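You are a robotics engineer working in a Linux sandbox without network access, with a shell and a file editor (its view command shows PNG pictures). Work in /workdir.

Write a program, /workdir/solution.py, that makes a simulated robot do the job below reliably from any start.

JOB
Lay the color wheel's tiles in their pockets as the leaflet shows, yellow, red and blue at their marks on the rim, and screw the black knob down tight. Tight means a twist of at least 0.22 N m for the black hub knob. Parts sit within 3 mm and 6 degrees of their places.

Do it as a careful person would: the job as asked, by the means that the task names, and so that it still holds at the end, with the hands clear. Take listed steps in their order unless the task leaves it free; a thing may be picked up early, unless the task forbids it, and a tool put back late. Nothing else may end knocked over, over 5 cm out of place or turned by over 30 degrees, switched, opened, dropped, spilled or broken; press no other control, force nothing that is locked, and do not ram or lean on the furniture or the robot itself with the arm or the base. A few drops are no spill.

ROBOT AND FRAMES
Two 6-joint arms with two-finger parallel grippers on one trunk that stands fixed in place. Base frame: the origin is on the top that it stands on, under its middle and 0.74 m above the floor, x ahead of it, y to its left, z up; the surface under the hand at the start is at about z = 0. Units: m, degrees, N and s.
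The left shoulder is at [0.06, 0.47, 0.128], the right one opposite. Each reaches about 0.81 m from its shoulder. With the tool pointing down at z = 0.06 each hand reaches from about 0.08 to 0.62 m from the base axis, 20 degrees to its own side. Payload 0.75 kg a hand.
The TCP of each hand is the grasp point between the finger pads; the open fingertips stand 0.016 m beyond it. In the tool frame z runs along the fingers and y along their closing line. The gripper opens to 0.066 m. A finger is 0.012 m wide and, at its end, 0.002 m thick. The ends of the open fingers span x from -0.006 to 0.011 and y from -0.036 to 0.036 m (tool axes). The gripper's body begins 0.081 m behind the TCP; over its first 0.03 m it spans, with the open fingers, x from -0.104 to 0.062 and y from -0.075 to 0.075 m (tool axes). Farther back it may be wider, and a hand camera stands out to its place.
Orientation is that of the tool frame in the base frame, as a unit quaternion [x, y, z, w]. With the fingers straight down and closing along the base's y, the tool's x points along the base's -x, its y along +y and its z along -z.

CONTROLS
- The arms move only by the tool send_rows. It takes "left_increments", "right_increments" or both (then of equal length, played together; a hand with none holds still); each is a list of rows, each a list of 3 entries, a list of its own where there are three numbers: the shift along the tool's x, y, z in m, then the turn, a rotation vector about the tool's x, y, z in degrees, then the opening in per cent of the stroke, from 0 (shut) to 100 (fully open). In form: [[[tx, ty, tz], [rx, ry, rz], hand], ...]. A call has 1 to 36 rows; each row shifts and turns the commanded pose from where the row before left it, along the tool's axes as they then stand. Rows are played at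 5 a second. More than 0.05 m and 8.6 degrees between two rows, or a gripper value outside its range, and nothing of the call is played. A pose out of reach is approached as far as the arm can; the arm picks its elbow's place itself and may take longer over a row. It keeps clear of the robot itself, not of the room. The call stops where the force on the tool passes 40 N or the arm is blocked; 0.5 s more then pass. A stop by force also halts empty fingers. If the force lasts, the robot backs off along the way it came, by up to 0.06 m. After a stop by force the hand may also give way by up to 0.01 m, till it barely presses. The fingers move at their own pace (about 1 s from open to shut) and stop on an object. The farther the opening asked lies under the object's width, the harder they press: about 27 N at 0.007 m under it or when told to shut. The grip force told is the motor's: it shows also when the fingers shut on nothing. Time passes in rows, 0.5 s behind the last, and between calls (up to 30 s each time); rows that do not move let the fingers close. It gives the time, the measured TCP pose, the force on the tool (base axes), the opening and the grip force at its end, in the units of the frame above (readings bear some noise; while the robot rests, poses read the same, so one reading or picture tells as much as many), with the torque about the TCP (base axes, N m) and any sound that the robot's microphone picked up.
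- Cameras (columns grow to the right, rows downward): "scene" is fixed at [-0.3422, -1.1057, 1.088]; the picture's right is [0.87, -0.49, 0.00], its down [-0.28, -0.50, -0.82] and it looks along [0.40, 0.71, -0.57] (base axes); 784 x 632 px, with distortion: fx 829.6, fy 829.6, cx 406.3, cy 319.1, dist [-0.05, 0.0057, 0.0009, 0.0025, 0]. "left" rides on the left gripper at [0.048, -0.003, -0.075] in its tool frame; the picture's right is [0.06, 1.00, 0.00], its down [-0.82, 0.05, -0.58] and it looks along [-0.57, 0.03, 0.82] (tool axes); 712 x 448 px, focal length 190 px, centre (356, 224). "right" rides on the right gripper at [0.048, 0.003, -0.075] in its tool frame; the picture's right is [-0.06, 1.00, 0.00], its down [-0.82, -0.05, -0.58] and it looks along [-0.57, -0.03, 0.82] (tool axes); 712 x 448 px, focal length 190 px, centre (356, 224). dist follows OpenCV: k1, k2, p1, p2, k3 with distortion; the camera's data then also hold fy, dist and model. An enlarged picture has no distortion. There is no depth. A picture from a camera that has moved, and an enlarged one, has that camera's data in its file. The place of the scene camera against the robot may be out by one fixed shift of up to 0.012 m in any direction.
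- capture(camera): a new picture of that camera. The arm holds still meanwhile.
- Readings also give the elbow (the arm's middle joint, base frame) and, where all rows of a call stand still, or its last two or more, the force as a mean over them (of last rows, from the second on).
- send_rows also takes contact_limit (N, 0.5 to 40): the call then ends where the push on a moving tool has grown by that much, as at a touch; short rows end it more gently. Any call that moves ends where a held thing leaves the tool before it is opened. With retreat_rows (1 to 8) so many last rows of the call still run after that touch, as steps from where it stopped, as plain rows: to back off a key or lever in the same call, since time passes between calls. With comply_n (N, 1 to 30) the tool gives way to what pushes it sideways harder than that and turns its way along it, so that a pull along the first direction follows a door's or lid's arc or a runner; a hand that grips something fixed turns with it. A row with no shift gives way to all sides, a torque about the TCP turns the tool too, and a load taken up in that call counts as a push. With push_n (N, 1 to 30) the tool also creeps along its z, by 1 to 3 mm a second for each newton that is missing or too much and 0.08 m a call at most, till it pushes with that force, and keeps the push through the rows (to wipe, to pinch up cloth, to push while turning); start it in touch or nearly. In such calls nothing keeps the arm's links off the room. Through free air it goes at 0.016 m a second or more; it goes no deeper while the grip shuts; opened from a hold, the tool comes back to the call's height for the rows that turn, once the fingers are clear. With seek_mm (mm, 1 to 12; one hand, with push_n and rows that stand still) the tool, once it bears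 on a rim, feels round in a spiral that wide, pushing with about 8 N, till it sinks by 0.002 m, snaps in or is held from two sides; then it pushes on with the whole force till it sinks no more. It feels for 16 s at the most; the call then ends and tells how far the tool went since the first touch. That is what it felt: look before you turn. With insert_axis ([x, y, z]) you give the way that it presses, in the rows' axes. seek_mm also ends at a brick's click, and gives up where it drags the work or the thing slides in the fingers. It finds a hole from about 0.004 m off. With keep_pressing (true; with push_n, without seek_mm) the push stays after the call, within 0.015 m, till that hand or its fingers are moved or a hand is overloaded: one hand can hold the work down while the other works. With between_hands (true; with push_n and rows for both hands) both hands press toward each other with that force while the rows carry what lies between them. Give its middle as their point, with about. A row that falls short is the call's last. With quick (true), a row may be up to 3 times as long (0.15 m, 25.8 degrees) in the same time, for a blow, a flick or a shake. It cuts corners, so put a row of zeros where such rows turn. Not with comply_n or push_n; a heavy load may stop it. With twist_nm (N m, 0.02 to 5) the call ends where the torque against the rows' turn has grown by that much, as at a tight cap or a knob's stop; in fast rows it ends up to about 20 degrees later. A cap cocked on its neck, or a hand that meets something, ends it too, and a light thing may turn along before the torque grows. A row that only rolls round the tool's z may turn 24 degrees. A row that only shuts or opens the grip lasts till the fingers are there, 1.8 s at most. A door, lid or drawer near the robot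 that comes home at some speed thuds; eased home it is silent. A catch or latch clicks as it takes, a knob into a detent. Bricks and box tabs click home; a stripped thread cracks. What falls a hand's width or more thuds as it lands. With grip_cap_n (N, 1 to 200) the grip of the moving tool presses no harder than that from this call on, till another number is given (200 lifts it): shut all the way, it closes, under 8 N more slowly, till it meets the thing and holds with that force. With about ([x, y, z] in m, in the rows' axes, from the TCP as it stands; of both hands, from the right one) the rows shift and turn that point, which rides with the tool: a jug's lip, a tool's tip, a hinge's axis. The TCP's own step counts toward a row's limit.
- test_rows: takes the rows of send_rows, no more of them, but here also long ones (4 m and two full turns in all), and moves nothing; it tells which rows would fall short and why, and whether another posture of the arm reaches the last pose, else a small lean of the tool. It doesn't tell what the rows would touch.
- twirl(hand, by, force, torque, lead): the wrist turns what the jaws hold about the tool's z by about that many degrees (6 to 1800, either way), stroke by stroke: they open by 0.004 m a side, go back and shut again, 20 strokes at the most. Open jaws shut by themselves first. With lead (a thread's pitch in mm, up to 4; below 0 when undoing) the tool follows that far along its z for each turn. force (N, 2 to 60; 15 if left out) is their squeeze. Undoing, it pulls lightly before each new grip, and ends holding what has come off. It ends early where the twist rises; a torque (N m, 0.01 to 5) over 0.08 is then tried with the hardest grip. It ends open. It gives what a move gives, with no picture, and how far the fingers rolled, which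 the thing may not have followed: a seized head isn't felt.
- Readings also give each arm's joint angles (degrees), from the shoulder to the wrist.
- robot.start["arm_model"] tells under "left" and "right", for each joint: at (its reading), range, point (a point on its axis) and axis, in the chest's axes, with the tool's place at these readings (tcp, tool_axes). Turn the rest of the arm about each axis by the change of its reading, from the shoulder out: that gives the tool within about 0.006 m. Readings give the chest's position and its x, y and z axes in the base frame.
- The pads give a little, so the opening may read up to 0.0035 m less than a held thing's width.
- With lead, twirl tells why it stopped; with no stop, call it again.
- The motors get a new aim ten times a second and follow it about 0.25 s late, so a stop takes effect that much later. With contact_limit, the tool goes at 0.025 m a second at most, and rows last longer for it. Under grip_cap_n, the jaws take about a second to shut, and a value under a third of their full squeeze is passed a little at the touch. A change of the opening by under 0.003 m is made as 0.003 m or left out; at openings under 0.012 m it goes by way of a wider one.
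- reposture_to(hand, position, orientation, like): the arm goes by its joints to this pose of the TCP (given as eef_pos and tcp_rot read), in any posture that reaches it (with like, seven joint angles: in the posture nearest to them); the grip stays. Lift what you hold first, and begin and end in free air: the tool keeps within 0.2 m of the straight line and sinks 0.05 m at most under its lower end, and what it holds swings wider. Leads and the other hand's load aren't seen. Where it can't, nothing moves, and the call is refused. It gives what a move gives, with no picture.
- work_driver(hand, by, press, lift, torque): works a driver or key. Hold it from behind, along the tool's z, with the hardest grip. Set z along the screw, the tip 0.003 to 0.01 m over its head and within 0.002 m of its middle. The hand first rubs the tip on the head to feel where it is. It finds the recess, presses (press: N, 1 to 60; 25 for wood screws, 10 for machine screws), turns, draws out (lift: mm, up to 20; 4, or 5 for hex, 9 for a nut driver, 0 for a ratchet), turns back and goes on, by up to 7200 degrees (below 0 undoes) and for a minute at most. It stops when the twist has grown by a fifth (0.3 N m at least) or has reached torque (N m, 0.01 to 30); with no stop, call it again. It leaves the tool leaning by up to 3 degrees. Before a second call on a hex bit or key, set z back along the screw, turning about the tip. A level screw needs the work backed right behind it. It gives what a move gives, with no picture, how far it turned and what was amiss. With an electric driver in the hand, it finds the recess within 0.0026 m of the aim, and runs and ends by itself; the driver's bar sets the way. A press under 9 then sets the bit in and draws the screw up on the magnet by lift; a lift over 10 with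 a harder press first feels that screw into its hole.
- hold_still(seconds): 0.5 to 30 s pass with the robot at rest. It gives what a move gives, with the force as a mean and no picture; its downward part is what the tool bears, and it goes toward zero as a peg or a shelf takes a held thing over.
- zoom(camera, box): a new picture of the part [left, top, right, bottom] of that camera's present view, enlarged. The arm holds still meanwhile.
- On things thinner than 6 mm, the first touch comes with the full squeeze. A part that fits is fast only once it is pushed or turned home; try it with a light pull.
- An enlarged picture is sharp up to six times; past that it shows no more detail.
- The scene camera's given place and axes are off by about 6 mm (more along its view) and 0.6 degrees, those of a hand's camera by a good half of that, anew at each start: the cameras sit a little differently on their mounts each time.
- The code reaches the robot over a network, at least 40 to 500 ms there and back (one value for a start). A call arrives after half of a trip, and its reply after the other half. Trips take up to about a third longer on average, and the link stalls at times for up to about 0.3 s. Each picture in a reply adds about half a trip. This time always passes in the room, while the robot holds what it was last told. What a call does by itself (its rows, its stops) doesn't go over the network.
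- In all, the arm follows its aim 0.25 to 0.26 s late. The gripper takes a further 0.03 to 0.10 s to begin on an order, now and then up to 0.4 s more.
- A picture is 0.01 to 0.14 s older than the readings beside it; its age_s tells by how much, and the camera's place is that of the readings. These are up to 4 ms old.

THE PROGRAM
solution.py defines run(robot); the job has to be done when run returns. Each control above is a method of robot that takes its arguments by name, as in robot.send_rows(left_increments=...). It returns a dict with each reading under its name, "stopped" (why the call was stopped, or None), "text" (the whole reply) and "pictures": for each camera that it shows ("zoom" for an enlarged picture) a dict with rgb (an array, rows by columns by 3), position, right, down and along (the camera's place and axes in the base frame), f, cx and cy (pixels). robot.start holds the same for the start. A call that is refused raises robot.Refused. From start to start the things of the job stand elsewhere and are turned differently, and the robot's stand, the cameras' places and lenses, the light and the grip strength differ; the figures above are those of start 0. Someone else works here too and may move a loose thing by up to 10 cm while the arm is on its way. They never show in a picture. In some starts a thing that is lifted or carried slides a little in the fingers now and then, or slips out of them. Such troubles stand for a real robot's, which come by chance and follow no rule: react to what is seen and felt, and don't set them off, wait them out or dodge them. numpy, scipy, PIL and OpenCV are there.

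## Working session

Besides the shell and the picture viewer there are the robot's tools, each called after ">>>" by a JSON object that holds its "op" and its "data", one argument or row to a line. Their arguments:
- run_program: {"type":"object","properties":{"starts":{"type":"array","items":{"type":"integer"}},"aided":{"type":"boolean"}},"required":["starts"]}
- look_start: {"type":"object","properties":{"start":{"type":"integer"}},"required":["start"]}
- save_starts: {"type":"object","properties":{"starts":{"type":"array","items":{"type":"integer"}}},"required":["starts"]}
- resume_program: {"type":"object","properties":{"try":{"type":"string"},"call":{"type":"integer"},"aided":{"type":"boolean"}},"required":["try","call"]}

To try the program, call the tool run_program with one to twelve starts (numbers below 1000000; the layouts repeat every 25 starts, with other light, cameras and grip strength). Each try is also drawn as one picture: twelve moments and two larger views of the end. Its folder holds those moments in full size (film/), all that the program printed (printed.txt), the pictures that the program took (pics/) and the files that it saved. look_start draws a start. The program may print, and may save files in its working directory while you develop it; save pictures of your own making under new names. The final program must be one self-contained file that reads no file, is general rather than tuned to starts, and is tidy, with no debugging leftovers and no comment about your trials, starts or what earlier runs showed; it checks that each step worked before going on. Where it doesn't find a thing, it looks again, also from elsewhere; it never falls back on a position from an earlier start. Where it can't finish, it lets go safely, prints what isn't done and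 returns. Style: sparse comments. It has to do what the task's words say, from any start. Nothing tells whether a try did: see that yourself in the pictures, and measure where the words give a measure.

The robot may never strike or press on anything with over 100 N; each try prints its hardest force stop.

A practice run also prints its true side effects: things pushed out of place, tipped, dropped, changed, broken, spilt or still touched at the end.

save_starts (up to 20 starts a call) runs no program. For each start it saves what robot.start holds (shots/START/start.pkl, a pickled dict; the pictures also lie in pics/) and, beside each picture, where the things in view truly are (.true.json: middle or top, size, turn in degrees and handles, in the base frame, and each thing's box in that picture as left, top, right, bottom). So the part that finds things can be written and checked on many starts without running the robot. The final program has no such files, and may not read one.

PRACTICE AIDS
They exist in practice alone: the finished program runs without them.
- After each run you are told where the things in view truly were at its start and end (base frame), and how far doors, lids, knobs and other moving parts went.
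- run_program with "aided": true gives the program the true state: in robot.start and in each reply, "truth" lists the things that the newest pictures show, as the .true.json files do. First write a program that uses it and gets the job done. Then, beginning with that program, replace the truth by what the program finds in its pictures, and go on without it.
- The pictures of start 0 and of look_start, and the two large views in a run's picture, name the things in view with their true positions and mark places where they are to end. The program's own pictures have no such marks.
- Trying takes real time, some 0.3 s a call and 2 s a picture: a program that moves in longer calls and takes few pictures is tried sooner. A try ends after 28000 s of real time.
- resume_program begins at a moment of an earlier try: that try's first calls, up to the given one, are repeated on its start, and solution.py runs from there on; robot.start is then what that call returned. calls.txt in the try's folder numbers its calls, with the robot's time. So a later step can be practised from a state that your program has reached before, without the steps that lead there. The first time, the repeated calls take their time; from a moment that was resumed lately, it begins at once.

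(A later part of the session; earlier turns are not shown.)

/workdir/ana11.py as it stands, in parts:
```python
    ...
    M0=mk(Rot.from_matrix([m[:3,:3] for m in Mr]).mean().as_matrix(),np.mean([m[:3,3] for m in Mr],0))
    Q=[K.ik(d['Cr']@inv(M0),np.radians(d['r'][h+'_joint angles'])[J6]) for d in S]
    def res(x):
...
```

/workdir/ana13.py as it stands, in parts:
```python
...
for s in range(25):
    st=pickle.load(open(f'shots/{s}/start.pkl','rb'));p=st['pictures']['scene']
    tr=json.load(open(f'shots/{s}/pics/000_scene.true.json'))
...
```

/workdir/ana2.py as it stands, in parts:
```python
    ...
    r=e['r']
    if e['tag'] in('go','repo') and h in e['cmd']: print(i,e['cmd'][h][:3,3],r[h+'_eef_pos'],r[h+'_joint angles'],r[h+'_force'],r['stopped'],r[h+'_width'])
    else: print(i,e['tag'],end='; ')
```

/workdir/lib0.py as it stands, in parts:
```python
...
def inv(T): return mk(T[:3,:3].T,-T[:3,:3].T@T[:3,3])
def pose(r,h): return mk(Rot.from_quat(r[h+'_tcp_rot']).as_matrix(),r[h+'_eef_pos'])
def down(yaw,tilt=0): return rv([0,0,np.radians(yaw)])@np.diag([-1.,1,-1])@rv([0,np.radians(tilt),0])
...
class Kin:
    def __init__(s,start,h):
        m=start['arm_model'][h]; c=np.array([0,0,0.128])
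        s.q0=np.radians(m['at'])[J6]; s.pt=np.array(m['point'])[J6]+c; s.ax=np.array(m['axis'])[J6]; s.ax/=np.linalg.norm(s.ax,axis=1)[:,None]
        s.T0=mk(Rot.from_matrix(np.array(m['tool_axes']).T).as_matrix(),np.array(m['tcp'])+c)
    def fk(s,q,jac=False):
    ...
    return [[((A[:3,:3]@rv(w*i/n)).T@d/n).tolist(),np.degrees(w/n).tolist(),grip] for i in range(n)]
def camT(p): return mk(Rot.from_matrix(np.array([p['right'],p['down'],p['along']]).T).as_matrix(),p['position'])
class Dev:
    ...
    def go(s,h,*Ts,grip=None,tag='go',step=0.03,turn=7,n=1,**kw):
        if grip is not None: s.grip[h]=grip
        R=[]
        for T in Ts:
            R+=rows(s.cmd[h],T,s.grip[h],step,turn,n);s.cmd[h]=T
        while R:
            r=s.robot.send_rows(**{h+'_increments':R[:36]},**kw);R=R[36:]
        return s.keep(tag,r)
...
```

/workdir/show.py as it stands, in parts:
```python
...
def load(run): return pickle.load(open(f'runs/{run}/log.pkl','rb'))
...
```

```bash
mkdir -p /workdir/src && cd /workdir && cat > src/p1.py <<'E'
"""Lays the colour wheel's tiles in their pockets and screws the hub knob tight.

The hand cameras do all the measuring. Each arm is first calibrated on the board; a part is
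then steered to its place by fitting it and the board in the same picture.
"""
from dataclasses import dataclass
from functools import cached_property, lru_cache

import cv2
import numpy as np
from scipy.optimize import least_squares
from scipy.spatial.transform import Rotation

DEG = np.pi / 180
MM = 0.001

# The board's frame has x toward the yellow mark; a tile's frame lies under its peg, x outward.
BOARD_RADIUS, RIM_RADIUS, HUB_RADIUS = 0.137, 0.1218, 0.015
FLOOR, RIB_TOP, RIM_TOP, STUD_TOP = 0.020, 0.0248, 0.026, 0.046
RIB_RADII = (0.052, 0.086)
RINGS = {"dark": (0.088, 0.120, 0.104), "bright": (0.054, 0.084, 0.069),
         "light": (0.016, 0.050, 0.036)}  # inner, outer and peg radius
SECTORS = {"blue": 120, "red": -120, "yellow": 0, "green": 60, "purple": 180, "orange": -60}
MARKS = ("yellow", "red", "blue")
TILE_TOP, TILE_GAP, PEG_TOP, PEG_RADIUS = 0.008, 0.002, 0.023, 0.006
FLANGE_RADIUS, FLANGE_TOP, HEAD_RADIUS, HEAD_BOTTOM, KNOB_TOP = 0.021, 0.003, 0.0148, 0.021, 0.0345
HUES = {"red": (0, 0.33), "orange": (25, 0.42), "yellow": (53, 0.40), "green": (128, 0.22),
        "blue": (-134, 0.30), "purple": (-88, 0.22)}  # hue and least chroma
WOOD_HUE = 40

# Outline of one finger as its camera sees it, in tool axes, y counted from the pad.
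FINGER_EDGES = MM * np.array([[[19.76, 27.34, -41.26], [10.23, 6.82, 5.86]],
                              [[11.61, 0.0, 16.0], [1.2, 0.0, 16.0]],
                              [[-1.4, 0.0, 16.0], [-24.08, 6.29, -46.48]]])
KNUCKLE = MM * np.array([[26.1, 80.0, -47.0], [26.5, 15.0, -45.0]])
FINGERTIP = 0.016
# Points on the outside of the hand, in tool axes.
HAND = np.array([[x, side * y, z] for side in (-1, 1) for x, y, z in (
    (0.0, 0.02, 0.016), (0.025, 0.06, -0.045), (-0.025, 0.06, -0.045), (0.062, 0.03, -0.075),
    (0.04, 0.075, -0.081), (-0.04, 0.075, -0.081), (-0.104, 0.03, -0.081),
    (-0.125, 0.03, -0.13), (0.04, 0.075, -0.13), (-0.04, 0.075, -0.13), (0.0, 0.04, -0.22))])


class Trouble(Exception):
    """A step could not be done."""


def rot_z(angle):
    c, s = np.cos(angle), np.sin(angle)
    return np.array([[c, -s, 0], [s, c, 0], [0, 0, 1.0]])


def rot_y(angle):
    c, s = np.cos(angle), np.sin(angle)
    return np.array([[c, 0, s], [0, 1.0, 0], [-s, 0, c]])


def rot(vector):
    return cv2.Rodrigues(np.array(vector, float))[0]


def rotvec(matrix):
    return Rotation.from_matrix(matrix).as_rotvec()


def frame(rotation=None, position=(0, 0, 0)):
    pose = np.eye(4)
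    if rotation is not None:
        pose[:3, :3] = rotation
    pose[:3, 3] = position
    return pose


def flat(x, y, z=0.0, yaw=0.0):
    return frame(rot_z(yaw), (x, y, z))


def invert(pose):
    return frame(pose[:3, :3].T, -pose[:3, :3].T @ pose[:3, 3])


def nudge(vector):
    return frame(rot(vector[3:6]), vector[:3])


def difference(a, b):
    """The shift and turn, in a's axes, that lead from a to b."""
    step = invert(a) @ b
    return np.r_[step[:3, 3], rotvec(step[:3, :3])]


def transform(pose, points):
    return np.asarray(points) @ pose[:3, :3].T + pose[:3, 3]


def raised(pose, by):
    return flat(0, 0, by) @ pose


def yaw_of(pose):
    return np.arctan2(pose[1, 0], pose[0, 0])


def tilt_of(pose):
    return np.arccos(min(1.0, abs(pose[2, 2])))


def levelled(pose, z=0.0):
    return flat(pose[0, 3], pose[1, 3], z, yaw_of(pose))


def wrap(angle):
    return (angle + np.pi) % (2 * np.pi) - np.pi


def directions(angles):
    return np.stack([np.cos(angles), np.sin(angles), np.zeros_like(angles)], -1)


def spread(shift, height, tilt, yaw):
    """Uncertainty of a pose, from millimetres and degrees."""
    return np.array([shift * MM, shift * MM, height * MM, tilt * DEG, tilt * DEG, yaw * DEG])


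UP = np.array([0, 0, 1.0])
DOWN = rot_y(np.pi)


E
cat > src/p2.py <<'E'
class Arm:
    """One arm: its kinematics, its calibration, its moves and its camera."""

    PLAY = DEG * np.array([0.25, 0.0, 0.45, 0.22, 0.18, 0.28])
    DEADBAND = DEG * np.array([0.04, 0.05, 0.05, 0.15, 0.12, 0.15])

    def __init__(self, robot, side):
        self.robot, self.side, self.reply = robot, side, robot.start
        model = robot.start["arm_model"][side]
        chest = np.array(robot.start["chest position"])
        used = [0, 1, 3, 4, 5, 6]
        points, axes = np.array(model["point"])[used] + chest, np.array(model["axis"])[used]
        tool = frame(np.array(model["tool_axes"]).T, np.array(model["tcp"]) + chest)
        self.shoulder = points[1]
        joints = [points[1], points[2], points[4], tool[:3, 3]]
        self.links = np.linalg.norm(np.diff(joints, axis=0), axis=1)
        self.q = self.inverse(tool)
        across = rot_z(self.q[0])[:, 1]
        own_axes = [UP, across, across, points[4] - points[2], across, tool[:3, 2]]
        signs = np.sign((axes * own_axes).sum(1))
        room = DEG * (np.array(model["range"])[used] - np.array(model["at"])[used, None])
        self.limits = np.sort(self.q[:, None] + signs[:, None] * room, axis=1)
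        self.nominal_mount = invert(self.read_pose()) @ camera_frame(robot.start["pictures"][side])
        self.mount = self.nominal_mount
        self.errors = np.zeros(15)  # joint offsets, shift of the base, offset of the tool
        self.balance = np.ones(3)
        self.opening = 100.0
        self.command = self.q.copy()
        self.heading = np.zeros(6)

    def forward(self, q):
        upper = rot_z(q[0]) @ rot_y(q[1])
        fore = upper @ rot_y(q[2])
        tool = fore @ rot_z(q[3]) @ rot_y(q[4]) @ rot_z(q[5])
        return frame(tool, self.shoulder + self.links @ [upper[:, 2], fore[:, 2], tool[:, 2]])

    def inverse(self, pose):
        upper, fore, hand = self.links
        x, y, z = pose[:3, 3] - hand * pose[:3, 2] - self.shoulder
        cosine = (x * x + y * y + z * z - upper ** 2 - fore ** 2) / (2 * upper * fore)
        bend = np.arccos(np.clip(cosine, -1, 1))
        lift = (np.arctan2(np.hypot(x, y), z)
                - np.arctan2(fore * np.sin(bend), upper + fore * np.cos(bend)))
        waist = np.arctan2(y, x)
        m = (rot_z(waist) @ rot_y(lift + bend)).T @ pose[:3, :3]
        return np.array([waist, lift, bend, np.arctan2(m[1, 2], m[0, 2]),
                         np.arccos(np.clip(m[2, 2], -1, 1)), np.arctan2(m[2, 1], -m[2, 0])])

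    def pose(self, q=None, errors=None):
        """Where the tool truly is at these joint readings."""
        q = self.q if q is None else q
        errors = self.errors if errors is None else errors
        return frame(None, errors[6:9]) @ self.forward(q + errors[:6]) @ nudge(errors[9:])

    def joints(self, pose):
        """The joint readings at which the tool is truly at this pose."""
        errors = self.errors
        return self.inverse(frame(None, -errors[6:9]) @ pose @ nudge(-errors[9:])) - errors[:6]

    def slack(self, pose):
        """The angle left to the nearest limit of a joint or of the reach."""
        q = self.joints(pose)
        stretch = min(q[2], q[2] + self.errors[2]) - 12 * DEG
        return min((q - self.limits[:, 0]).min(), (self.limits[:, 1] - q).min(), stretch / 2,
                   q[4] - 12 * DEG, 80 * DEG - abs(q[3]), 125 * DEG - abs(q[0]))

    @property
    def width(self):
        return self.reply[self.side + "_width"]

    def read_pose(self):
        return frame(Rotation.from_quat(self.reply[self.side + "_tcp_rot"]).as_matrix(),
                     self.reply[self.side + "_eef_pos"])

    def note(self, reply):
        self.reply = reply
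        self.q = self.inverse(self.read_pose())

    def lag(self, q, heading):
        """How far the soft joints rest from their command after moving this way."""
        reach = self.links[0] * np.sin(q[1]) + self.links[1] * np.sin(q[1] + q[2])
        sag, play = np.zeros(6), self.PLAY.copy()
        sag[1] = DEG * np.interp(reach, [0.1, 0.22, 0.46, 0.56], [0.0, 0.4, 1.12, 1.27])
        play[1] = DEG * np.interp(reach, [0.22, 0.46, 0.56], [0.4, 0.72, 0.85])
        sag[2] = 0.6 * DEG
        return sag - play * heading

    def anchor(self):
        """Makes the commanded pose known by naming it outright."""
        self.heading = np.zeros(6)
        self.command = self.q - self.lag(self.q, self.heading)
        aim = self.forward(self.command)
        self.note(self.robot.reposture_to(
            hand=self.side, position=aim[:3, 3].tolist(),
            orientation=Rotation.from_matrix(aim[:3, :3]).as_quat().tolist(),
            like=list(self.reply[self.side + "_joint angles"])))

    def follow(self, path, width=None, rest=1, **options):
        """Goes through these joint readings, one a row. Tells whether it ran to the end."""
        if width is not None:
            self.opening = float(np.clip(100 * width / 0.066, 0, 100))
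        rows, last = [], self.q
        for q in path:
            moving = np.abs(q - last) > self.DEADBAND
            self.heading = np.where(moving, np.sign(q - last), self.heading)
            aim = np.where(moving, q - self.lag(q, self.heading), self.command)
            last = np.where(moving, q, last)
            rows += self.rows_to(aim)
        return self.play(rows + [[[0, 0, 0], [0, 0, 0], self.opening]] * rest, **options)

    def rows_to(self, aim):
        aim = np.clip(aim, self.limits[:, 0] + DEG, self.limits[:, 1] - DEG)
        step = difference(self.forward(self.command), self.forward(aim))
        count = 1 + int(max(np.linalg.norm(step[:3]) / 0.048, np.linalg.norm(step[3:]) / (8.4 * DEG)))
        turn = step[3:] / count
        self.command = aim
        return [[(rot(-i * turn) @ step[:3] / count).tolist(), (turn / DEG).tolist(), self.opening]
                for i in range(count)]

    def play(self, rows, **options):
        for i in range(0, len(rows), 36):
            self.note(self.robot.send_rows(**{self.side + "_increments": rows[i:i + 36]}, **options))
            if self.reply["stopped"]:
                self.command, self.heading = self.q.copy(), np.zeros(6)
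                return False
        return True

    def line(self, start, goal, step=0.03):
        """Joint readings along a straight way of the tool, with the wrist turning evenly."""
        first, last = self.joints(start), self.joints(goal)
        turn = np.abs(last - first)
        count = 1 + int(max(np.linalg.norm(goal[:3, 3] - start[:3, 3]) / step,
                            (turn[0] + turn[5] + turn[3:5].max() / 2) / (8 * DEG)))
        path = []
        for s in np.arange(1, count + 1) / count:
            between = self.pose(first + s * (last - first))
            between[:3, 3] = start[:3, 3] + s * (goal[:3, 3] - start[:3, 3])
            path.append(self.joints(between))
        return path

    def go(self, goal, width=None, step=0.03, **options):
        return self.follow(self.line(self.pose(), goal, step), width, **options)

    def grip(self, width):
        self.follow([], width, rest=2)

    def look(self):
        view = View(self, self.robot.capture(camera=self.side)["pictures"][self.side])
        self.q = view.q
        return view


def camera_frame(picture):
    axes = np.array([picture["right"], picture["down"], picture["along"]]).T
    return frame(Rotation.from_matrix(axes).as_matrix(), picture["position"])


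E
python - <<'E'
import pickle
st=pickle.load(open('/workdir/shots/3/start.pkl','rb'));print([k for k in st]);print(st['pictures']['left'].keys())
E
```

```text
['stopped', 'text', 'time_s', 'left_eef_pos', 'left_tcp_rot', 'left_force', 'left_ft_torque', 'left_width', 'left_finger_force', 'left_joint angles', 'left_elbow', 'right_eef_pos', 'right_tcp_rot', 'right_force', 'right_ft_torque', 'right_width', 'right_finger_force', 'right_joint angles', 'right_elbow', 'chest position', 'chest axes', 'pictures', 'arm_model']
dict_keys(['position', 'right', 'down', 'along', 'f', 'cx', 'cy', 'age_s', 'rgb'])
```

```bash
cd /workdir; ls -la src; wc -l src/*; tail -5 src/p2.py
```

```text
total 20
drwxr-xr-x 2 agent agent 4096 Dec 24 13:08 .
drwxr-xr-x 8 agent agent 4096 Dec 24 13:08 ..
-rw-r--r-- 1 agent agent 3940 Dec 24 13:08 p1.py
-rw-r--r-- 1 agent agent 7417 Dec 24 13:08 p2.py
  128 src/p1.py
  157 src/p2.py
  285 total
def camera_frame(picture):
    axes = np.array([picture["right"], picture["down"], picture["along"]]).T
    return frame(Rotation.from_matrix(axes).as_matrix(), picture["position"])
```

```bash
cd /workdir && cat > src/p3.py <<'E'
class View:
    """A hand camera's picture and the arm's posture when it was taken."""

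    def __init__(self, arm, picture):
        self.arm, self.width = arm, arm.width
        self.rgb = picture["rgb"].astype(np.float32)
        self.f, self.centre = picture["f"], np.array([picture["cx"], picture["cy"]]) - 0.5
        self.q = arm.inverse(camera_frame(picture) @ invert(arm.nominal_mount))

    @property
    def tool(self):
        return self.arm.pose(self.q)

    @property
    def camera(self):
        return self.tool @ self.arm.mount

    def pixels(self, points):
        """Pixels of points given in the camera's frame."""
        uv = self.centre + self.f * points[..., :2] / np.maximum(points[..., 2:], 1e-4)
        return np.clip(uv, -9000, 9000)

    def project(self, points, pose=np.eye(4)):
        return self.pixels(transform(invert(self.camera) @ pose, points))

    def ground(self, pixel, z):
        """The point at height z that a pixel shows, if it is seen steeply enough."""
        camera = self.camera
        ray = camera[:3, :3] @ np.r_[(pixel - self.centre) / self.f, 1]
        if -ray[2] < 0.4 * np.linalg.norm(ray):
            return None
        return camera[:3, 3] + ray * (z - camera[2, 3]) / ray[2]

    def fingers(self, points, side):
        return (points + [0, self.width / 2, 0]) * [1, side, 1]

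    @cached_property
    def free(self):
        """1 where the hand does not cover the picture."""
        covered = np.zeros(self.rgb.shape[:2], np.uint8)
        covered[340:] = 1
        to_camera = invert(self.arm.mount)
        for side in (-1, 1):
            for part in (FINGER_EDGES.reshape(-1, 3), KNUCKLE):
                uv = self.pixels(transform(to_camera, self.fingers(part, side)))
                uv = np.vstack([uv, [uv[-1, 0], 500], [uv[0, 0], 500]])
                cv2.fillPoly(covered, [np.int32(np.round(uv))], 1)
        return 1 - cv2.dilate(covered, np.ones((7, 7), np.uint8))

    def clear_of(self, tiles, pegs_only=False):
        """1 where neither the hand nor any of these (ring, pose) tiles covers the picture."""
        covered = np.zeros_like(self.free)
        for ring, pose in tiles:
            seen = invert(self.camera) @ pose
            foot = PEG_RADIUS * directions(np.arange(12) * 30 * DEG)
            peg = self.pixels(transform(seen, np.vstack([foot + TILE_TOP * UP, foot + PEG_TOP * UP])))
            cv2.fillConvexPoly(covered, cv2.convexHull(np.int32(np.round(peg))), 1)
            for z in () if pegs_only else (0.003, 0.0055, TILE_TOP):
                uv = self.pixels(transform(seen, tile_corners(ring) + z * UP))
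                cv2.fillPoly(covered, [np.int32(np.round(uv))], 1)
        return self.free & (1 - cv2.dilate(covered, np.ones((5, 5), np.uint8)))

    @cached_property
    def light(self):
        grey = self.rgb.mean(2)
        return grey / np.median(grey[:150])

    @cached_property
    def chroma(self):
        """Hue and colourfulness of each pixel, as a vector."""
        rgb = cv2.GaussianBlur(self.rgb, (0, 0), 0.7) * self.arm.balance.astype(np.float32)
        r, g, b = np.moveaxis(3 * rgb / (rgb.sum(2, keepdims=True) + 20), 2, 0)
        return np.dstack([r - (g + b) / 2, 0.866 * (g - b)])

    @cached_property
    def wood(self):
        return np.clip(likeness(self.chroma, WOOD_HUE), -0.05, 0.25) / 0.25

    def shows(self, colour):
        hue, least = HUES[colour]
        a, b = np.moveaxis(self.chroma, 2, 0)
        off = np.abs(wrap(np.arctan2(b, a) - hue * DEG))
        return (off < (13 if 0 <= hue < 90 else 23) * DEG) & (np.hypot(a, b) > least)


def likeness(chroma, hue):
    c, s = np.float32(np.cos(hue * DEG)), np.float32(np.sin(hue * DEG))
    return chroma[..., 0] * c + chroma[..., 1] * s - np.abs(chroma[..., 1] * c - chroma[..., 0] * s)


def sample(image, uv, smooth=True):
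    maps = np.float32(uv).reshape(len(uv), -1, 2)
    values = cv2.remap(image, maps, None, cv2.INTER_LINEAR if smooth else cv2.INTER_NEAREST)
    return values.reshape(uv.shape[:-1] + image.shape[2:])


def grid(centre, half, cell, z):
    steps = np.arange(-round(half / cell), round(half / cell) + 1) * cell
    x, y = np.meshgrid(centre[0] + steps, centre[1] + steps)
    return np.dstack([x, y, np.full_like(x, z)])


class Edges:
    """Points on a thing's edges, followed across the edge in a picture."""

    STEP = 0.5

    def __init__(self, view, seen, points, outward, free, span, along=None):
        along = np.cross(UP, outward) if along is None else along
        local = transform(seen, points)
        uv = view.pixels(local)
        height, width = view.rgb.shape[:2]
        keep = (uv > 4).all(1) & (uv < [width - 5, height - 5]).all(1) & (local[:, 2] > 0.01)
        keep[keep] = free[np.int32(uv[keep, 1] + 0.5), np.int32(uv[keep, 0] + 0.5)] > 0
        self.keep, self.uv, self.span, local = keep, uv[keep], span, local[keep]
        slope = seen[:2, :3] - (local[:, :2] / local[:, 2:])[:, :, None] * seen[2, :3]
        slope *= view.f / local[:, 2:, None]
        tangent = np.einsum("nij,nj->ni", slope, along[keep])
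        normal = tangent[:, ::-1] * [-1, 1] / (np.linalg.norm(tangent, axis=1)[:, None] + 1e-9)
        gain = np.einsum("ni,nij->nj", normal, slope)
        sign = np.sign((gain * outward[keep]).sum(1))[:, None]
        self.normal, self.gain = normal * sign, gain * sign
        self.jacobian = np.hstack([self.gain, np.cross(points[keep], self.gain)])
        self.steps = np.arange(-span - 1, span + 1.01, self.STEP)

    def profile(self, image, shift=0.0):
        offsets = self.steps + np.reshape(shift, (-1, 1))
        return sample(image, self.uv[:, None] + offsets[..., None] * self.normal[:, None])

    def fall(self, image, shift=0.0):
        return sum(weight * (self.profile(image, shift - reach) - self.profile(image, shift + reach))
                   for reach, weight in ((0.5, 0.5), (1.0, 0.25)))

    def best(self, score, least):
        """The jacobian and, in pixels, where the score peaks; nan where it is too weak."""
        k = 1 + np.argmax((score * np.exp(-0.5 * (self.steps / self.span) ** 2))[:, 1:-1], 1)
        a, b, c = (score[np.arange(len(k)), k + i] for i in (-1, 0, 1))
        fine = np.clip(0.5 * (a - c) / np.minimum(a - 2 * b + c, -1e-6), -1, 1)
        return self.jacobian, np.where(b > least, self.steps[k] + self.STEP * fine, np.nan)

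    def falling(self, image, least=0.04):
        return [self.best(self.fall(image), least)] if len(self.uv) else []


@dataclass
class Fit:
    pose: np.ndarray
    tried: int = 0  # edge points in view
    agreed: int = 0  # those that the picture bears out
    information: np.ndarray = None

    @property
    def share(self):
        return self.agreed / max(self.tried, 1)


def fit_edges(measure, prior, sigma, spans, start=None):
    """Moves a pose till the edges that measure(pose, span) looks for match the picture."""
    fit = Fit(prior if start is None else start)
    for span in spans:
        found = measure(fit.pose, span)
        if not found:
            return Fit(fit.pose)
        jacobian, offsets = (np.concatenate(part) for part in zip(*found))
        valid = ~np.isnan(offsets)
        jacobian, offsets = jacobian[valid], offsets[valid]
        drift, step = difference(prior, fit.pose), np.zeros(6)
        for scale in np.maximum(0.45, span * np.array([0.6, 0.35, 0.2, 0.2])):
            weights = 1 / (1 + ((offsets - jacobian @ step) / scale) ** 2) / max(0.6, scale) ** 2
            information = (jacobian.T * weights) @ jacobian
            step = np.linalg.solve(information + np.diag(sigma ** -2.0),
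                                   jacobian.T @ (weights * offsets) - drift / sigma ** 2)
        agreed = int((np.abs(offsets - jacobian @ step) < 1).sum())
        fit = Fit(fit.pose @ nudge(step), len(valid), agreed, information)
    return fit


def fit_mount(views):
    """Finds where the camera sits on the hand from the outline of the fingers."""
    nominal = views[0].arm.nominal_mount
    to_camera = invert(nominal)
    shares = [np.linspace(0.2, 0.95, 14), np.linspace(0.2, 0.8, 5), np.linspace(0.03, 0.8, 16)]
    line = np.vstack([a + s[:, None] * (b - a) for (a, b), s in zip(FINGER_EDGES, shares)])
    along = np.repeat(np.diff(FINGER_EDGES, axis=1)[:, 0], [len(s) for s in shares], 0)
    outward = np.repeat([[1, 0, 0.3], [0, -1, 0], [0, -1, 0]], [len(s) for s in shares], 0)
    darks = [-np.log(view.rgb.max(2) + 40) for view in views]

    def measure(pose, span):
        found = []
        for view, dark in zip(views, darks):
            for side in (-1, 1):
                out, on = ((v * [1, side, 1]) @ nominal[:3, :3] for v in (outward, along))
                points = transform(to_camera, view.fingers(line, side))
                found += Edges(view, pose, points, out, np.ones_like(dark), span, on).falling(dark, 0.06)
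        return found

    sigma = np.r_[[4 * MM] * 3, [0.35 * DEG] * 3]
    starts = [nudge(6 * MM * np.r_[axis, 0, 0, 0]) for axis in (np.zeros(3), *np.eye(3), *-np.eye(3))]
    fits = [fit_edges(measure, np.eye(4), sigma, (14, 10, 7, 4, 3, 2, 2), start) for start in starts]
    best = max(fits, key=lambda fit: fit.agreed)
    return Fit(nominal @ invert(best.pose), best.tried, best.agreed)


@lru_cache(None)
def tile_corners(ring):
    inner, outer, peg = RINGS[ring]
    arcs = []
    for radius, way in ((outer, 1), (inner, -1)):
        half = 30 * DEG - np.arcsin(TILE_GAP / radius)
        arcs.append(radius * directions(way * np.linspace(-half, half, 2 + int(half * radius / 0.002))))
    sides = [np.linspace(a[-1], b[0], 12)[1:-1] for a, b in (arcs, arcs[::-1])]
    return np.vstack([arcs[0], sides[0], arcs[1], sides[1]]) - [peg, 0, 0]


@lru_cache(None)
def tile_edge(ring):
    corners = tile_corners(ring)
    along = np.roll(corners, -1, 0) - corners
    outward = np.cross(along, UP) / np.linalg.norm(along, axis=1)[:, None]
    return corners + along / 2 + TILE_TOP * UP, outward


def measure_tile(view, seen, ring, colour, free, span, place=np.eye(4)):
    """Looks for the edge of a tile's top; where its side is in view, for the lower edge too."""
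    points, outward = tile_edge(ring)
    edges = Edges(view, seen, transform(place, points), outward @ place[:3, :3].T, free, span)
    if not len(edges.uv):
        return []
    side = np.maximum(0, -TILE_TOP * edges.gain @ place[:3, 2])
    grazing = (side < 0.3 * TILE_TOP * np.linalg.norm(edges.gain, axis=1))[:, None]
    level = edges.profile(view.rgb).mean((1, 2))[:, None] + 20
    top, bottom = (np.sqrt(np.linalg.norm(edges.fall(view.rgb, shift), axis=2) / level)
                   for shift in (0.0, side))
    hue, least = HUES[colour]
    inside, beyond = (np.clip(likeness(edges.profile(view.chroma, shift), hue) / (1.3 * least), 0, 1)
                      for shift in (-2.0, side + 2))
    contrast = np.where(grazing, 0.6 * top + 0.4 * bottom, 0.4 * top + 0.6 * bottom)
    return [edges.best(contrast * inside * (0.35 + np.maximum(0, inside - beyond)), 0.07)]


def fit_tile(views, tile, prior, sigma, spans=(6, 4, 3, 2, 2), start=None):
    def measure(pose, span):
        found = []
        for view, camera in zip(views, cameras):
            free = view.clear_of([(tile.ring, pose)], pegs_only=True)
            found += measure_tile(view, camera @ pose, tile.ring, tile.colour, free, span)
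        return found

    cameras = [invert(view.camera) for view in views]
    return fit_edges(measure, prior, sigma, spans, start)


@lru_cache(None)
def tile_stencils(ring):
    """A tile at each 10 degrees in 2 mm cells: positive inside, negative in a band around."""
    stencils = []
    for angle in np.arange(36) * 10 * DEG:
        inside = np.zeros((67, 67), np.uint8)
        corners = (tile_corners(ring) @ rot_z(angle).T)[:, :2] / 0.002 + 33
        cv2.fillPoly(inside, [np.int32(np.round(corners * 16))], 1, shift=4)
        band = cv2.dilate(inside, cv2.getStructuringElement(cv2.MORPH_ELLIPSE, (9, 9))) - inside
        stencils.append(np.float32(inside / inside.sum() - band / band.sum()) / 2)
    return stencils


def tile_guesses(view, colour, rings, z, free, near=None):
    """For each patch of this colour, the likeliest (score, ring, pose) of a tile lying at z."""
    shown = view.shows(colour) & (free > 0)
    signed = np.float32((2.0 * shown - 1) * free)
    _, _, stats, middles = cv2.connectedComponentsWithStats(np.uint8(shown))
    for area, middle in zip(stats[1:, 4], middles[1:]):
        spot = view.ground(middle, z + 0.006) if area > 40 else None
        if spot is None or (near is not None and np.linalg.norm((spot - near)[:2]) > 0.07):
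            continue
        if area * (transform(invert(view.camera), spot)[2] / view.f) ** 2 < 2e-4:
            continue
        cells = grid(spot, 0.096, 0.002, z + 0.006)
        patch, guesses = sample(signed, view.project(cells)), []
        for ring in rings:
            peaks = [cv2.minMaxLoc(cv2.matchTemplate(patch, stencil, cv2.TM_CCORR))[1::2]
                     for stencil in tile_stencils(ring)]
            for k, (score, (i, j)) in enumerate(peaks):
                if score >= max(peaks[k - 1][0], peaks[(k + 1) % 36][0], 0.35):
                    guesses.append((score, ring, flat(*cells[j + 33, i + 33, :2], z, k * 10 * DEG)))
        guesses.sort(key=lambda guess: -guess[0])
        yield [guess for guess in guesses[:4] if guess[0] > guesses[0][0] - 0.15]


def silhouette(points, outward, section, eye):
    """Moves each point to that corner of the (outward, z) section which the eye sees outermost."""
    section = np.array(section)
    ahead = ((eye - points) * outward).sum(1)
    corner = section[np.argmax((section[:, 0] - ahead[:, None]) / (eye[2] - section[:, 1]), 1)]
    return points + outward * corner[:, :1] + UP * corner[:, 1:]


@lru_cache(None)
def rib_lines():
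    points, outward = [], []
    for sector in np.arange(6) * 60 * DEG:
        spoke, across = directions(sector + DEG * np.array([30, 120]))
        radii = np.r_[np.linspace(23, 43, 4), np.linspace(59, 78, 4), np.linspace(94, 112, 4)] * MM
        for side in (-1, 1):
            points.append(radii[:, None] * spoke)
            outward.append(np.tile(side * across, (len(radii), 1)))
            for radius, half in zip(RIB_RADII, (20, 24)):
                rays = directions(sector + np.linspace(-half, half, 8) * DEG)
                points.append(radius * rays)
                outward.append(side * rays)
    return np.vstack(points), np.vstack(outward)


def fit_board(view, prior, sigma, spans, laid=(), others=()):
    """Fits the ribs, the rim and the tiles laid; others are (ring, pose) tiles in the way."""
    ribs, rib_sides = rib_lines()
    rays = directions(np.arange(180) * 2 * DEG)
    camera, dark = invert(view.camera), -view.light

    def measure(pose, span):
        seen = camera @ pose
        eye = invert(seen)[:3, 3]
        lying = [(tile.ring, pose @ tile.seat) for tile in laid]
        free = view.clear_of(lying + list(others))
        rib = silhouette(ribs, rib_sides, [(0.0015, FLOOR), (0.0015, 0.0228), (0.0003, RIB_TOP)], eye)
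        hub = silhouette(HUB_RADIUS * rays[::10], rays[::10],
                         [(0, FLOOR), (0, 0.0235), (-0.002, 0.0262)], eye)
        wall = silhouette(BOARD_RADIUS * rays, rays, [(0, 0), (0, RIM_TOP)], eye)
        rim = np.vstack([BOARD_RADIUS * rays, RIM_RADIUS * rays]) + RIM_TOP * UP
        found = []
        for points, outward, image in ((np.vstack([rib, hub]), np.vstack([rib_sides, rays[::10]]), dark),
                                       (wall, rays, view.wood / 4),
                                       (rim, np.vstack([rays, -rays]), view.light)):
            found += Edges(view, seen, points, outward, free, span).falling(image)
        if len(laid) > 6:
            free = view.clear_of(lying, pegs_only=True) & view.clear_of(others)
            for tile in laid:
                found += [(jacobian[::2], offsets[::2]) for jacobian, offsets in
                          measure_tile(view, seen, tile.ring, tile.colour, free, span, tile.seat)]
        return found

    return fit_edges(measure, prior, sigma, spans)


def mark_scores(view, pose, yaws):
    """How well the rim's three marks show for each further turn of the board."""
    total = 0
    for colour in MARKS:
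        angles = yaws[:, None] + (SECTORS[colour] + np.linspace(-5, 5, 5)) * DEG
        points = np.stack([r * directions(angles) for r in (0.125, 0.130, 0.135)], 1) + RIM_TOP * UP
        shown = np.float32(view.shows(colour) * view.free)
        total = total + sample(shown, view.project(points, pose)).mean((1, 2))
    return total


def find_board(view, rough=False, laid=(), others=()):
    """Searches the whole picture for the board; rough allows for a camera some degrees askew."""
    cells = grid((0.35, 0.15), 0.44, 0.004, RIM_TOP)
    radius = np.linalg.norm(grid((0, 0), 0.168, 0.004, 0), axis=2)
    rim, around = np.float32(np.abs(radius - 0.129) < 0.008), np.float32(np.abs(radius - 0.156) < 0.012)
    free, pivot, guesses = np.float32(view.free), frame(None, view.tool[:3, 3]), []
    for lean in [(x, y, 0) for x in (-4, 0, 4) for y in (-4, 0, 4)] if rough else [(0, 0, 0)]:
        askew = pivot @ frame(rot(DEG * np.array(lean))) @ invert(pivot)
        uv = view.project(cells, askew)
        wood, valid = sample(view.wood * free, uv), sample(free, uv)
        inner, outer = (cv2.filter2D(wood, -1, ring, borderType=0)
                        / (cv2.filter2D(valid, -1, ring, borderType=0) + 0.2 * ring.sum())
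                        for ring in (rim, around))
        _, score, _, (i, j) = cv2.minMaxLoc(inner - outer)
        guesses.append((score, askew @ flat(*cells[j, i, :2])))
    best = None
    for _, pose in sorted(guesses, key=lambda guess: -guess[0])[:4]:
        yaws = np.arange(180) * 2 * DEG
        pose = pose @ flat(0, 0, 0, yaws[np.argmax(mark_scores(view, pose, yaws))])
        sigma = spread(20, 10, 5, 10) if rough else spread(20, 1.5, 0.3, 10)
        fit = fit_board(view, pose, sigma, (12, 8, 6, 4, 3, 2, 2), laid, others)
        marks = mark_scores(view, fit.pose, np.arange(6) * 60 * DEG)
        if fit.share > 0.55 and fit.agreed > 100 and marks[0] >= max(0.5, marks.max()):
            best = fit if best is None or fit.agreed > best.agreed else best
    return best


def calibrate(arm, sightings, board=None):
    """Fits the arm's errors, and the board's pose unless given, to (view, seen, information)."""
    sigma = np.r_[[3 * DEG] * 6, 8 * MM, 8 * MM, 4 * MM, [0.7 * MM] * 3, [0.3 * DEG] * 3]
    noise = np.diag(spread(0.3, 0.5, 0.06, 0.06) ** 2)
    roots = [np.linalg.cholesky(np.linalg.inv(4 * np.linalg.inv(information) + noise)).T
             for _, _, information in sightings]

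    def misses(x):
        pose = flat(x[15], x[16], 0, x[17]) if board is None else board
        return [difference(arm.pose(view.q, x[:15]) @ arm.mount @ seen, pose)
                for view, seen, _ in sightings]

    def residuals(x):
        return np.concatenate([x[:15] / sigma] + [root @ miss for root, miss in zip(roots, misses(x))])

    first = sightings[0][0].camera @ sightings[0][1]
    start = np.r_[arm.errors, first[:2, 3], yaw_of(first)][:18 if board is None else 15]
    x = least_squares(residuals, start, loss="soft_l1", f_scale=2, x_scale=0.01).x
    arm.errors = x[:15]
    worst = [np.linalg.norm(root @ miss) for root, miss in zip(roots, misses(x))]
    return (flat(x[15], x[16], 0, x[17]) if board is None else board), np.array(worst)


E
cat > t1.py <<'E'
import pickle,time,sys,types
exec(''.join(open(f'src/p{i}.py').read() for i in (1,2,3)))
np.set_printoptions(precision=2,suppress=True,linewidth=200)
out={}
for s in (3,6,10,13):
    st,log=pickle.load(open(f'runs/009_start{s}/log.pkl','rb'));R=types.SimpleNamespace(start=st);board=None;out[s]=[]
    for h in('left','right'):
        a=Arm(R,h);V=[]
        for i,e in enumerate(log):
            if e['tag']=='view' and h in e['r']['pictures']:
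                a.reply=log[i-1]['r'];V.append(View(a,e['r']['pictures'][h]));V[-1].truth=e['r']['truth']
        t=time.time();m=fit_mount(V[:1]);a.mount=m.pose;d1=difference(a.nominal_mount,m.pose);m=fit_mount(V[:4]);a.mount=m.pose
        g=np.median(V[0].rgb[:150].reshape(-1,3),0);a.balance=g.mean()/g
        print(s,h,'mount %.2f'%m.share,a.mount[:3,3]*1000-[48,-3 if h=='left' else 3,-75],(difference(a.nominal_mount,m.pose)-d1)[:3]*1000,a.balance,'%.1fs'%(time.time()-t))
        S=[];o=''
        for v in V:
            t=time.time();f=find_board(v,True)
            o+=' -' if f is None else ' %.2f/%d'%(f.share,f.agreed)
            if f: S.append((v,invert(v.camera)@f.pose,f.information))
        print(o,'%.2fs'%(time.time()-t));t=time.time()
        board,w=calibrate(a,S,board);print('  ',board[:2,3]*1000,yaw_of(board)/DEG,a.errors[:6]/DEG,a.errors[6:12]*1000,a.errors[12:]/DEG,'\n  ',w,'%.2fs'%(time.time()-t))
E
python t1.py
```

```text
3 left mount 0.95 [ 2.27  2.7  -8.04] [-0.03  0.04 -0.02] [0.97 1.01 1.03] 0.2s
 0.87/692 0.93/574 0.90/578 0.89/563 0.90/564 0.90/562 0.92/593 0.91/541 0.93/653 0.93/436 - 0.95/502 0.97/547 0.96/696 0.91/563 0.90/573 0.29s
   [349.88 142.88] -4.0528970544350615 [ 0.   -0.13  0.36 -2.02  0.48  3.01] [-0.   -0.    0.67 -0.14 -0.79  0.01] [ 0.06 -0.03  0.03] 
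   [0.95 0.44 0.64 0.7  1.16 0.88 1.13 0.6  0.77 0.73 0.59 0.91 0.9  1.43 0.55] 0.40s
3 right mount 0.97 [-0.5   2.17 -4.89] [ 0.09  0.06 -0.08] [0.95 1.01 1.04] 0.2s
 0.88/557 0.89/534 0.88/444 0.90/280 - 0.89/330 0.91/388 0.89/529 0.84/227 0.90/391 0.25s
   [349.88 142.88] -4.0528970544350615 [-0.08  0.12  0.3  -1.29 -2.03  1.66] [-15.59  -1.85   0.31   0.73   0.32  -0.03] [-0.01  0.12  0.02] 
   [2.13 1.01 1.16 1.5  1.11 0.93 1.79 1.27 1.45] 0.18s
6 left mount 0.94 [ 1.96  2.13 -8.76] [-0.    0.18 -0.07] [0.97 1.   1.03] 0.2s
 0.81/612 0.84/505 0.72/459 0.85/524 0.88/551 0.85/536 0.91/582 0.86/498 0.87/594 0.86/460 - 0.94/465 0.92/430 - 0.89/393 0.73/468 0.33s
   [404.78 146.62] -0.27022632393508456 [ 0.    0.09  0.4   1.2  -0.43 -2.23] [-0.   -0.    1.29 -0.31  0.22  0.02] [ 0.06  0.06 -0.02] 
   [2.31 0.78 1.11 0.86 1.78 1.8  1.71 1.31 1.25 0.94 1.6  2.12 2.15 1.25] 0.36s
6 right mount 0.96 [-3.04  2.92  4.4 ] [ 0.48 -0.09  0.05] [1.01 1.01 0.98] 0.2s
 0.80/645 0.87/460 0.89/491 0.78/317 - 0.76/274 0.68/165 0.86/387 0.75/200 0.82/320 0.28s
   [404.78 146.62] -0.27022632393508456 [ 0.22  0.    0.31  0.98  0.36 -0.35] [ 8.9   0.11  0.6  -0.56 -0.23 -0.01] [-0.13  0.09 -0.  ] 
   [1.43 0.82 1.09 0.87 1.01 0.78 0.97 0.82 1.54] 0.11s
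10 left mount 0.93 [ 1.04 -0.95 -2.02] [-0.03  0.02 -0.15] [0.95 0.99 1.07] 0.2s
 0.82/653 0.85/520 0.85/554 0.84/522 0.85/516 0.83/537 0.85/557 0.85/499 0.85/588 0.95/470 0.95/405 0.93/445 0.91/522 0.93/732 0.89/587 0.81/539 0.30s
   [360.39 137.8 ] -1.2896099833672043 [-0.   -0.27  0.34 -3.48  2.97 -0.63] [0.   0.   0.18 0.3  0.25 0.09] [ 0.18 -0.16 -0.01] 
   [1.79 0.83 0.68 0.61 0.92 1.23 2.36 1.28 1.19 1.57 1.58 1.39 1.21 1.41 1.4  0.88] 0.47s
10 right mount 0.93 [-4.53 -0.33  5.81] [-0.06 -0.   -0.03] [0.93 0.99 1.09] 0.2s
 0.87/743 0.93/562 0.88/679 0.88/687 0.83/474 - 0.87/289 0.94/443 0.92/324 0.89/391 0.26s
   [360.39 137.8 ] -1.2896099833672043 [-3.43 -0.33  0.53  7.03 -1.68 -0.8 ] [-37.6   -5.36   2.35  -0.46   0.76  -0.05] [-0.29  0.02 -0.01] 
   [1.18 1.31 1.44 0.63 1.48 1.88 0.68 1.77 1.81] 0.21s
13 left mount 0.95 [-5.   -3.06  3.28] [-0.07 -0.01  0.  ] [0.92 1.02 1.08] 0.2s
 0.84/618 0.85/486 0.88/550 0.86/545 0.84/533 0.81/511 0.84/542 0.86/490 0.87/583 0.89/452 0.91/505 0.92/506 0.92/451 0.97/544 0.90/415 0.84/545 0.27s
   [363.42 158.17] 0.5177585991368189 [-0.   -0.    0.76  0.52 -1.82 -2.  ] [-0.   -0.    2.34 -0.38 -0.09 -0.05] [-0.   -0.03 -0.02] 
   [5.31 0.96 2.04 1.29 2.18 2.7  3.2  2.22 2.65 3.01 3.56 1.13 2.65 3.69 4.42 0.97] 0.34s
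13 right mount 0.95 [ 4.55 -0.82  0.65] [ 0.19 -0.07 -0.02] [0.92 1.01 1.09] 0.2s
 0.88/613 0.93/495 0.93/459 - - 0.86/315 0.85/398 0.89/546 0.91/268 0.85/342 0.28s
   [363.42 158.17] 0.5177585991368189 [ 1.12  0.31 -0.42 -2.74 -0.97 -3.53] [ 2.42  3.44  0.42  0.38 -0.8  -0.  ] [-0.28  0.09 -0.03] 
   [0.97 0.99 0.85 1.57 0.68 1.12 0.95 1.17] 0.18s
```

```bash
cd /workdir && sed -i 's/sigma = np.r_\[\[3 \* DEG\] \* 6, 8 \* MM, 8 \* MM, 4 \* MM/sigma = np.r_[[3 * DEG] * 6, 20 * MM, 20 * MM, 4 * MM/' src/p3.py && cat > t2.py <<'E'
import pickle,time,sys,types,collections
exec(''.join(open(f'src/p{i}.py').read() for i in (1,2,3)))
np.set_printoptions(precision=2,suppress=True,linewidth=200)
def prep(s):
    st,log=pickle.load(open(f'runs/009_start{s}/log.pkl','rb'));R=types.SimpleNamespace(start=st);VV=[]
    b=[t for t in st['truth'] if 'board' in t['name']][0];board=flat(*b['centre'][:2],0,(b['yaw']+90)*DEG)
    for h in('left','right'):
        a=Arm(R,h);V=[]
        for i,e in enumerate(log):
            if e['tag']=='view' and h in e['r']['pictures']:
                a.reply=log[i-1]['r'];V.append(View(a,e['r']['pictures'][h]));V[-1].truth=e['r']['truth']
        a.mount=fit_mount(V[:3]).pose
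        g=np.median(V[0].rgb[:150].reshape(-1,3),0);a.balance=g.mean()/g
        S=[]
        for v in V:
            f=find_board(v,True)
            if f: S.append((v,invert(v.camera)@f.pose,f.information))
        calibrate(a,S,board);VV+=V
    return VV
if __name__=='__main__':
  rows=[]
  for s in (3,6,10,13):
    t=time.time();V=prep(s)
    for vi,v in enumerate(V):
        tr={t['name']:t for t in v.truth}
        for c in HUES:
            for gs in tile_guesses(v,c,tuple(RINGS),0,v.free):
                fs=[(fit_tile([v],types.SimpleNamespace(ring=r,colour=c),p,spread(6,.7,.2,10)),r,sc) for sc,r,p in gs]
                if not fs: continue
                f,r,sc=max(fs,key=lambda x:x[0].share+x[2]);t_=tr.get(f'{r} {c} tile');e=[np.nan]*3
                if t_:
                    k=tile_corners(r);mid=transform(f.pose,[(k[:,0].min()+k[:,0].max())/2,0,0]);d=f.pose[:3,:3].T@(mid-np.r_[t_['centre'][:2],0])
                    e=[d[0]*1000,d[1]*1000,wrap(yaw_of(f.pose)-(t_['yaw']+90)*DEG)/DEG]
                dd=f.pose[:3,3]-v.camera[:3,3]
                rows.append((s,vi,r,c,sc,f.share,f.tried/len(tile_corners(r)),np.linalg.norm(dd),np.degrees(np.arccos(-dd[2]/np.linalg.norm(dd))),*e,f.pose[2,3]*1000,*f.pose[:2,3]))
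    print(s,time.time()-t)
  pickle.dump(rows,open('tmp/rows.pkl','wb'))
  A=np.array([r[4:] for r in rows]);good=(np.hypot(A[:,5],A[:,6])<4)&(np.abs(A[:,7])<6);known=~np.isnan(A[:,5])
  for sc,sh,vis in((0,0,0),(.5,.6,.6),(.6,.6,.7),(.6,.7,.7),(.7,.7,.7)):
    m=(A[:,0]>sc)&(A[:,1]>sh)&(A[:,2]>vis);print(sc,sh,vis,(m&good).sum(),(m&known&~good).sum(),(m&~known).sum())
  m=(A[:,0]>.6)&(A[:,1]>.6)&(A[:,2]>.7)
  for i in np.where(m&known&~good)[0][:25]:print(rows[i][:4],A[i])
  for r in RINGS:
    k=m&good&np.array([x[2]==r for x in rows]);print(r,k.sum(),np.median(A[k],0),A[k].std(0)[5:9])
E
python t2.py
```

```text
3 29.828537225723267
6 29.602008819580078
10 29.25783061981201
13 26.86380672454834
0 0 0 350 645 54
0.5 0.6 0.6 305 202 48
0.6 0.6 0.7 273 102 41
0.6 0.7 0.7 273 64 41
0.7 0.7 0.7 235 28 38
(3, 0, 'light', 'red') [   0.77    0.77    0.79    0.42   44.38 -528.77  270.44   63.82   -0.05    0.59    0.23]
(3, 0, 'light', 'red') [   0.66    0.61    0.79    0.44   47.37 -345.84  386.45   63.45   -0.01    0.6     0.01]
(3, 0, 'light', 'red') [  0.61   0.9    0.77   0.52  55.35 520.74 374.8  159.79  -0.02   0.72   0.04]
(3, 0, 'bright', 'orange') [  0.6    0.76   0.79   0.57  58.34 -56.55 388.65 -60.7    0.12   0.79   0.18]
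(3, 0, 'light', 'yellow') [   0.66    0.9     0.74    0.46   49.93 -459.07 -167.03  -61.36    0.03    0.64    0.26]
(3, 0, 'bright', 'green') [   0.64    0.68    0.7     0.6    60.02 -363.37  356.56  -95.68   -0.16    0.81    0.27]
(3, 0, 'bright', 'blue') [  0.63   0.67   0.75   0.54  56.58 195.83 189.5  -52.83   0.     0.74   0.26]
(3, 1, 'light', 'red') [   0.61    0.69    0.82    0.4    62.79  536.52   14.3  -168.19   -0.12    0.62   -0.  ]
(3, 1, 'bright', 'red') [  0.64   0.65   0.81   0.37  60.61 235.09 174.29 -58.36   0.04   0.62   0.24]
(3, 1, 'light', 'blue') [   0.65    0.66    0.82    0.38   61.23 -294.14  204.18 -112.23   -0.17    0.62    0.04]
(3, 5, 'light', 'red') [   0.62    0.83    0.74    0.34   62.1  -117.36 -477.24  -13.45   -0.21    0.34    0.33]
(3, 5, 'light', 'yellow') [   0.67    0.66    0.74    0.35   62.97 -241.56   90.84  -35.23   -0.18    0.4     0.33]
(3, 6, 'light', 'red') [   0.67    0.79    0.74    0.35   63.47  -56.07 -490.75  -20.67   -0.37    0.34    0.34]
(3, 7, 'light', 'purple') [  0.69   0.79   0.72   0.33  60.28  -2.92  -1.75 131.41   0.11   0.29   0.33]
(3, 8, 'light', 'red') [   0.72    0.87    0.79    0.39   49.42 -485.97  350.55   72.97   -0.05    0.59    0.24]
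(3, 8, 'light', 'orange') [   0.65    0.81    0.82    0.42   52.91  460.74 -235.99   63.63    0.      0.63    0.25]
(3, 8, 'light', 'yellow') [   0.61    0.87    0.77    0.45   55.72 -492.34  -10.91  -40.5    -0.      0.65    0.28]
(3, 8, 'light', 'green') [   0.68    0.83    0.77    0.45   56.13   28.38 -401.7   113.39   -0.02    0.64    0.31]
(3, 8, 'light', 'blue') [   0.72    0.88    0.82    0.41   52.47 -404.88  287.73  -82.21   -0.01    0.6     0.3 ]
(3, 8, 'light', 'purple') [  0.72   0.83   0.74   0.39  50.06 244.99 173.11 124.26  -0.08   0.58   0.27]
(3, 8, 'light', 'purple') [  0.64   0.71   0.72   0.51  60.43 438.6  138.8  144.32   0.15   0.74   0.25]
(3, 9, 'light', 'purple') [   0.68    0.68    0.72    0.21   38.56    8.26 -417.98 -179.11   -0.04    0.36   -0.08]
(3, 11, 'light', 'red') [   0.66    0.65    0.87    0.21   33.63 -528.51  -12.96   63.32   -0.04    0.35    0.37]
(3, 13, 'light', 'green') [   0.63    0.64    1.      0.2    24.52 -158.93   84.44 -102.42    0.39    0.44    0.45]
(3, 14, 'dark', 'red') [ 0.77  1.    0.92  0.31 53.07 -3.79 -1.75 -0.28 -0.08  0.6   0.43]
dark 30 [ 0.81  1.    0.95  0.34 47.33  0.26 -0.24 -0.13  0.15  0.43  0.47] [1.44 0.84 0.48 0.44]
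bright 160 [ 0.8   1.    0.91  0.25 38.12 -0.13 -0.31 -0.23  0.45  0.42 -0.05] [1.14 0.61 0.47 0.4 ]
light 83 [ 0.85  1.    0.87  0.23 38.92 -0.69  0.27 -0.14  0.22  0.23  0.01] [1.21 0.84 0.51 0.34]
```

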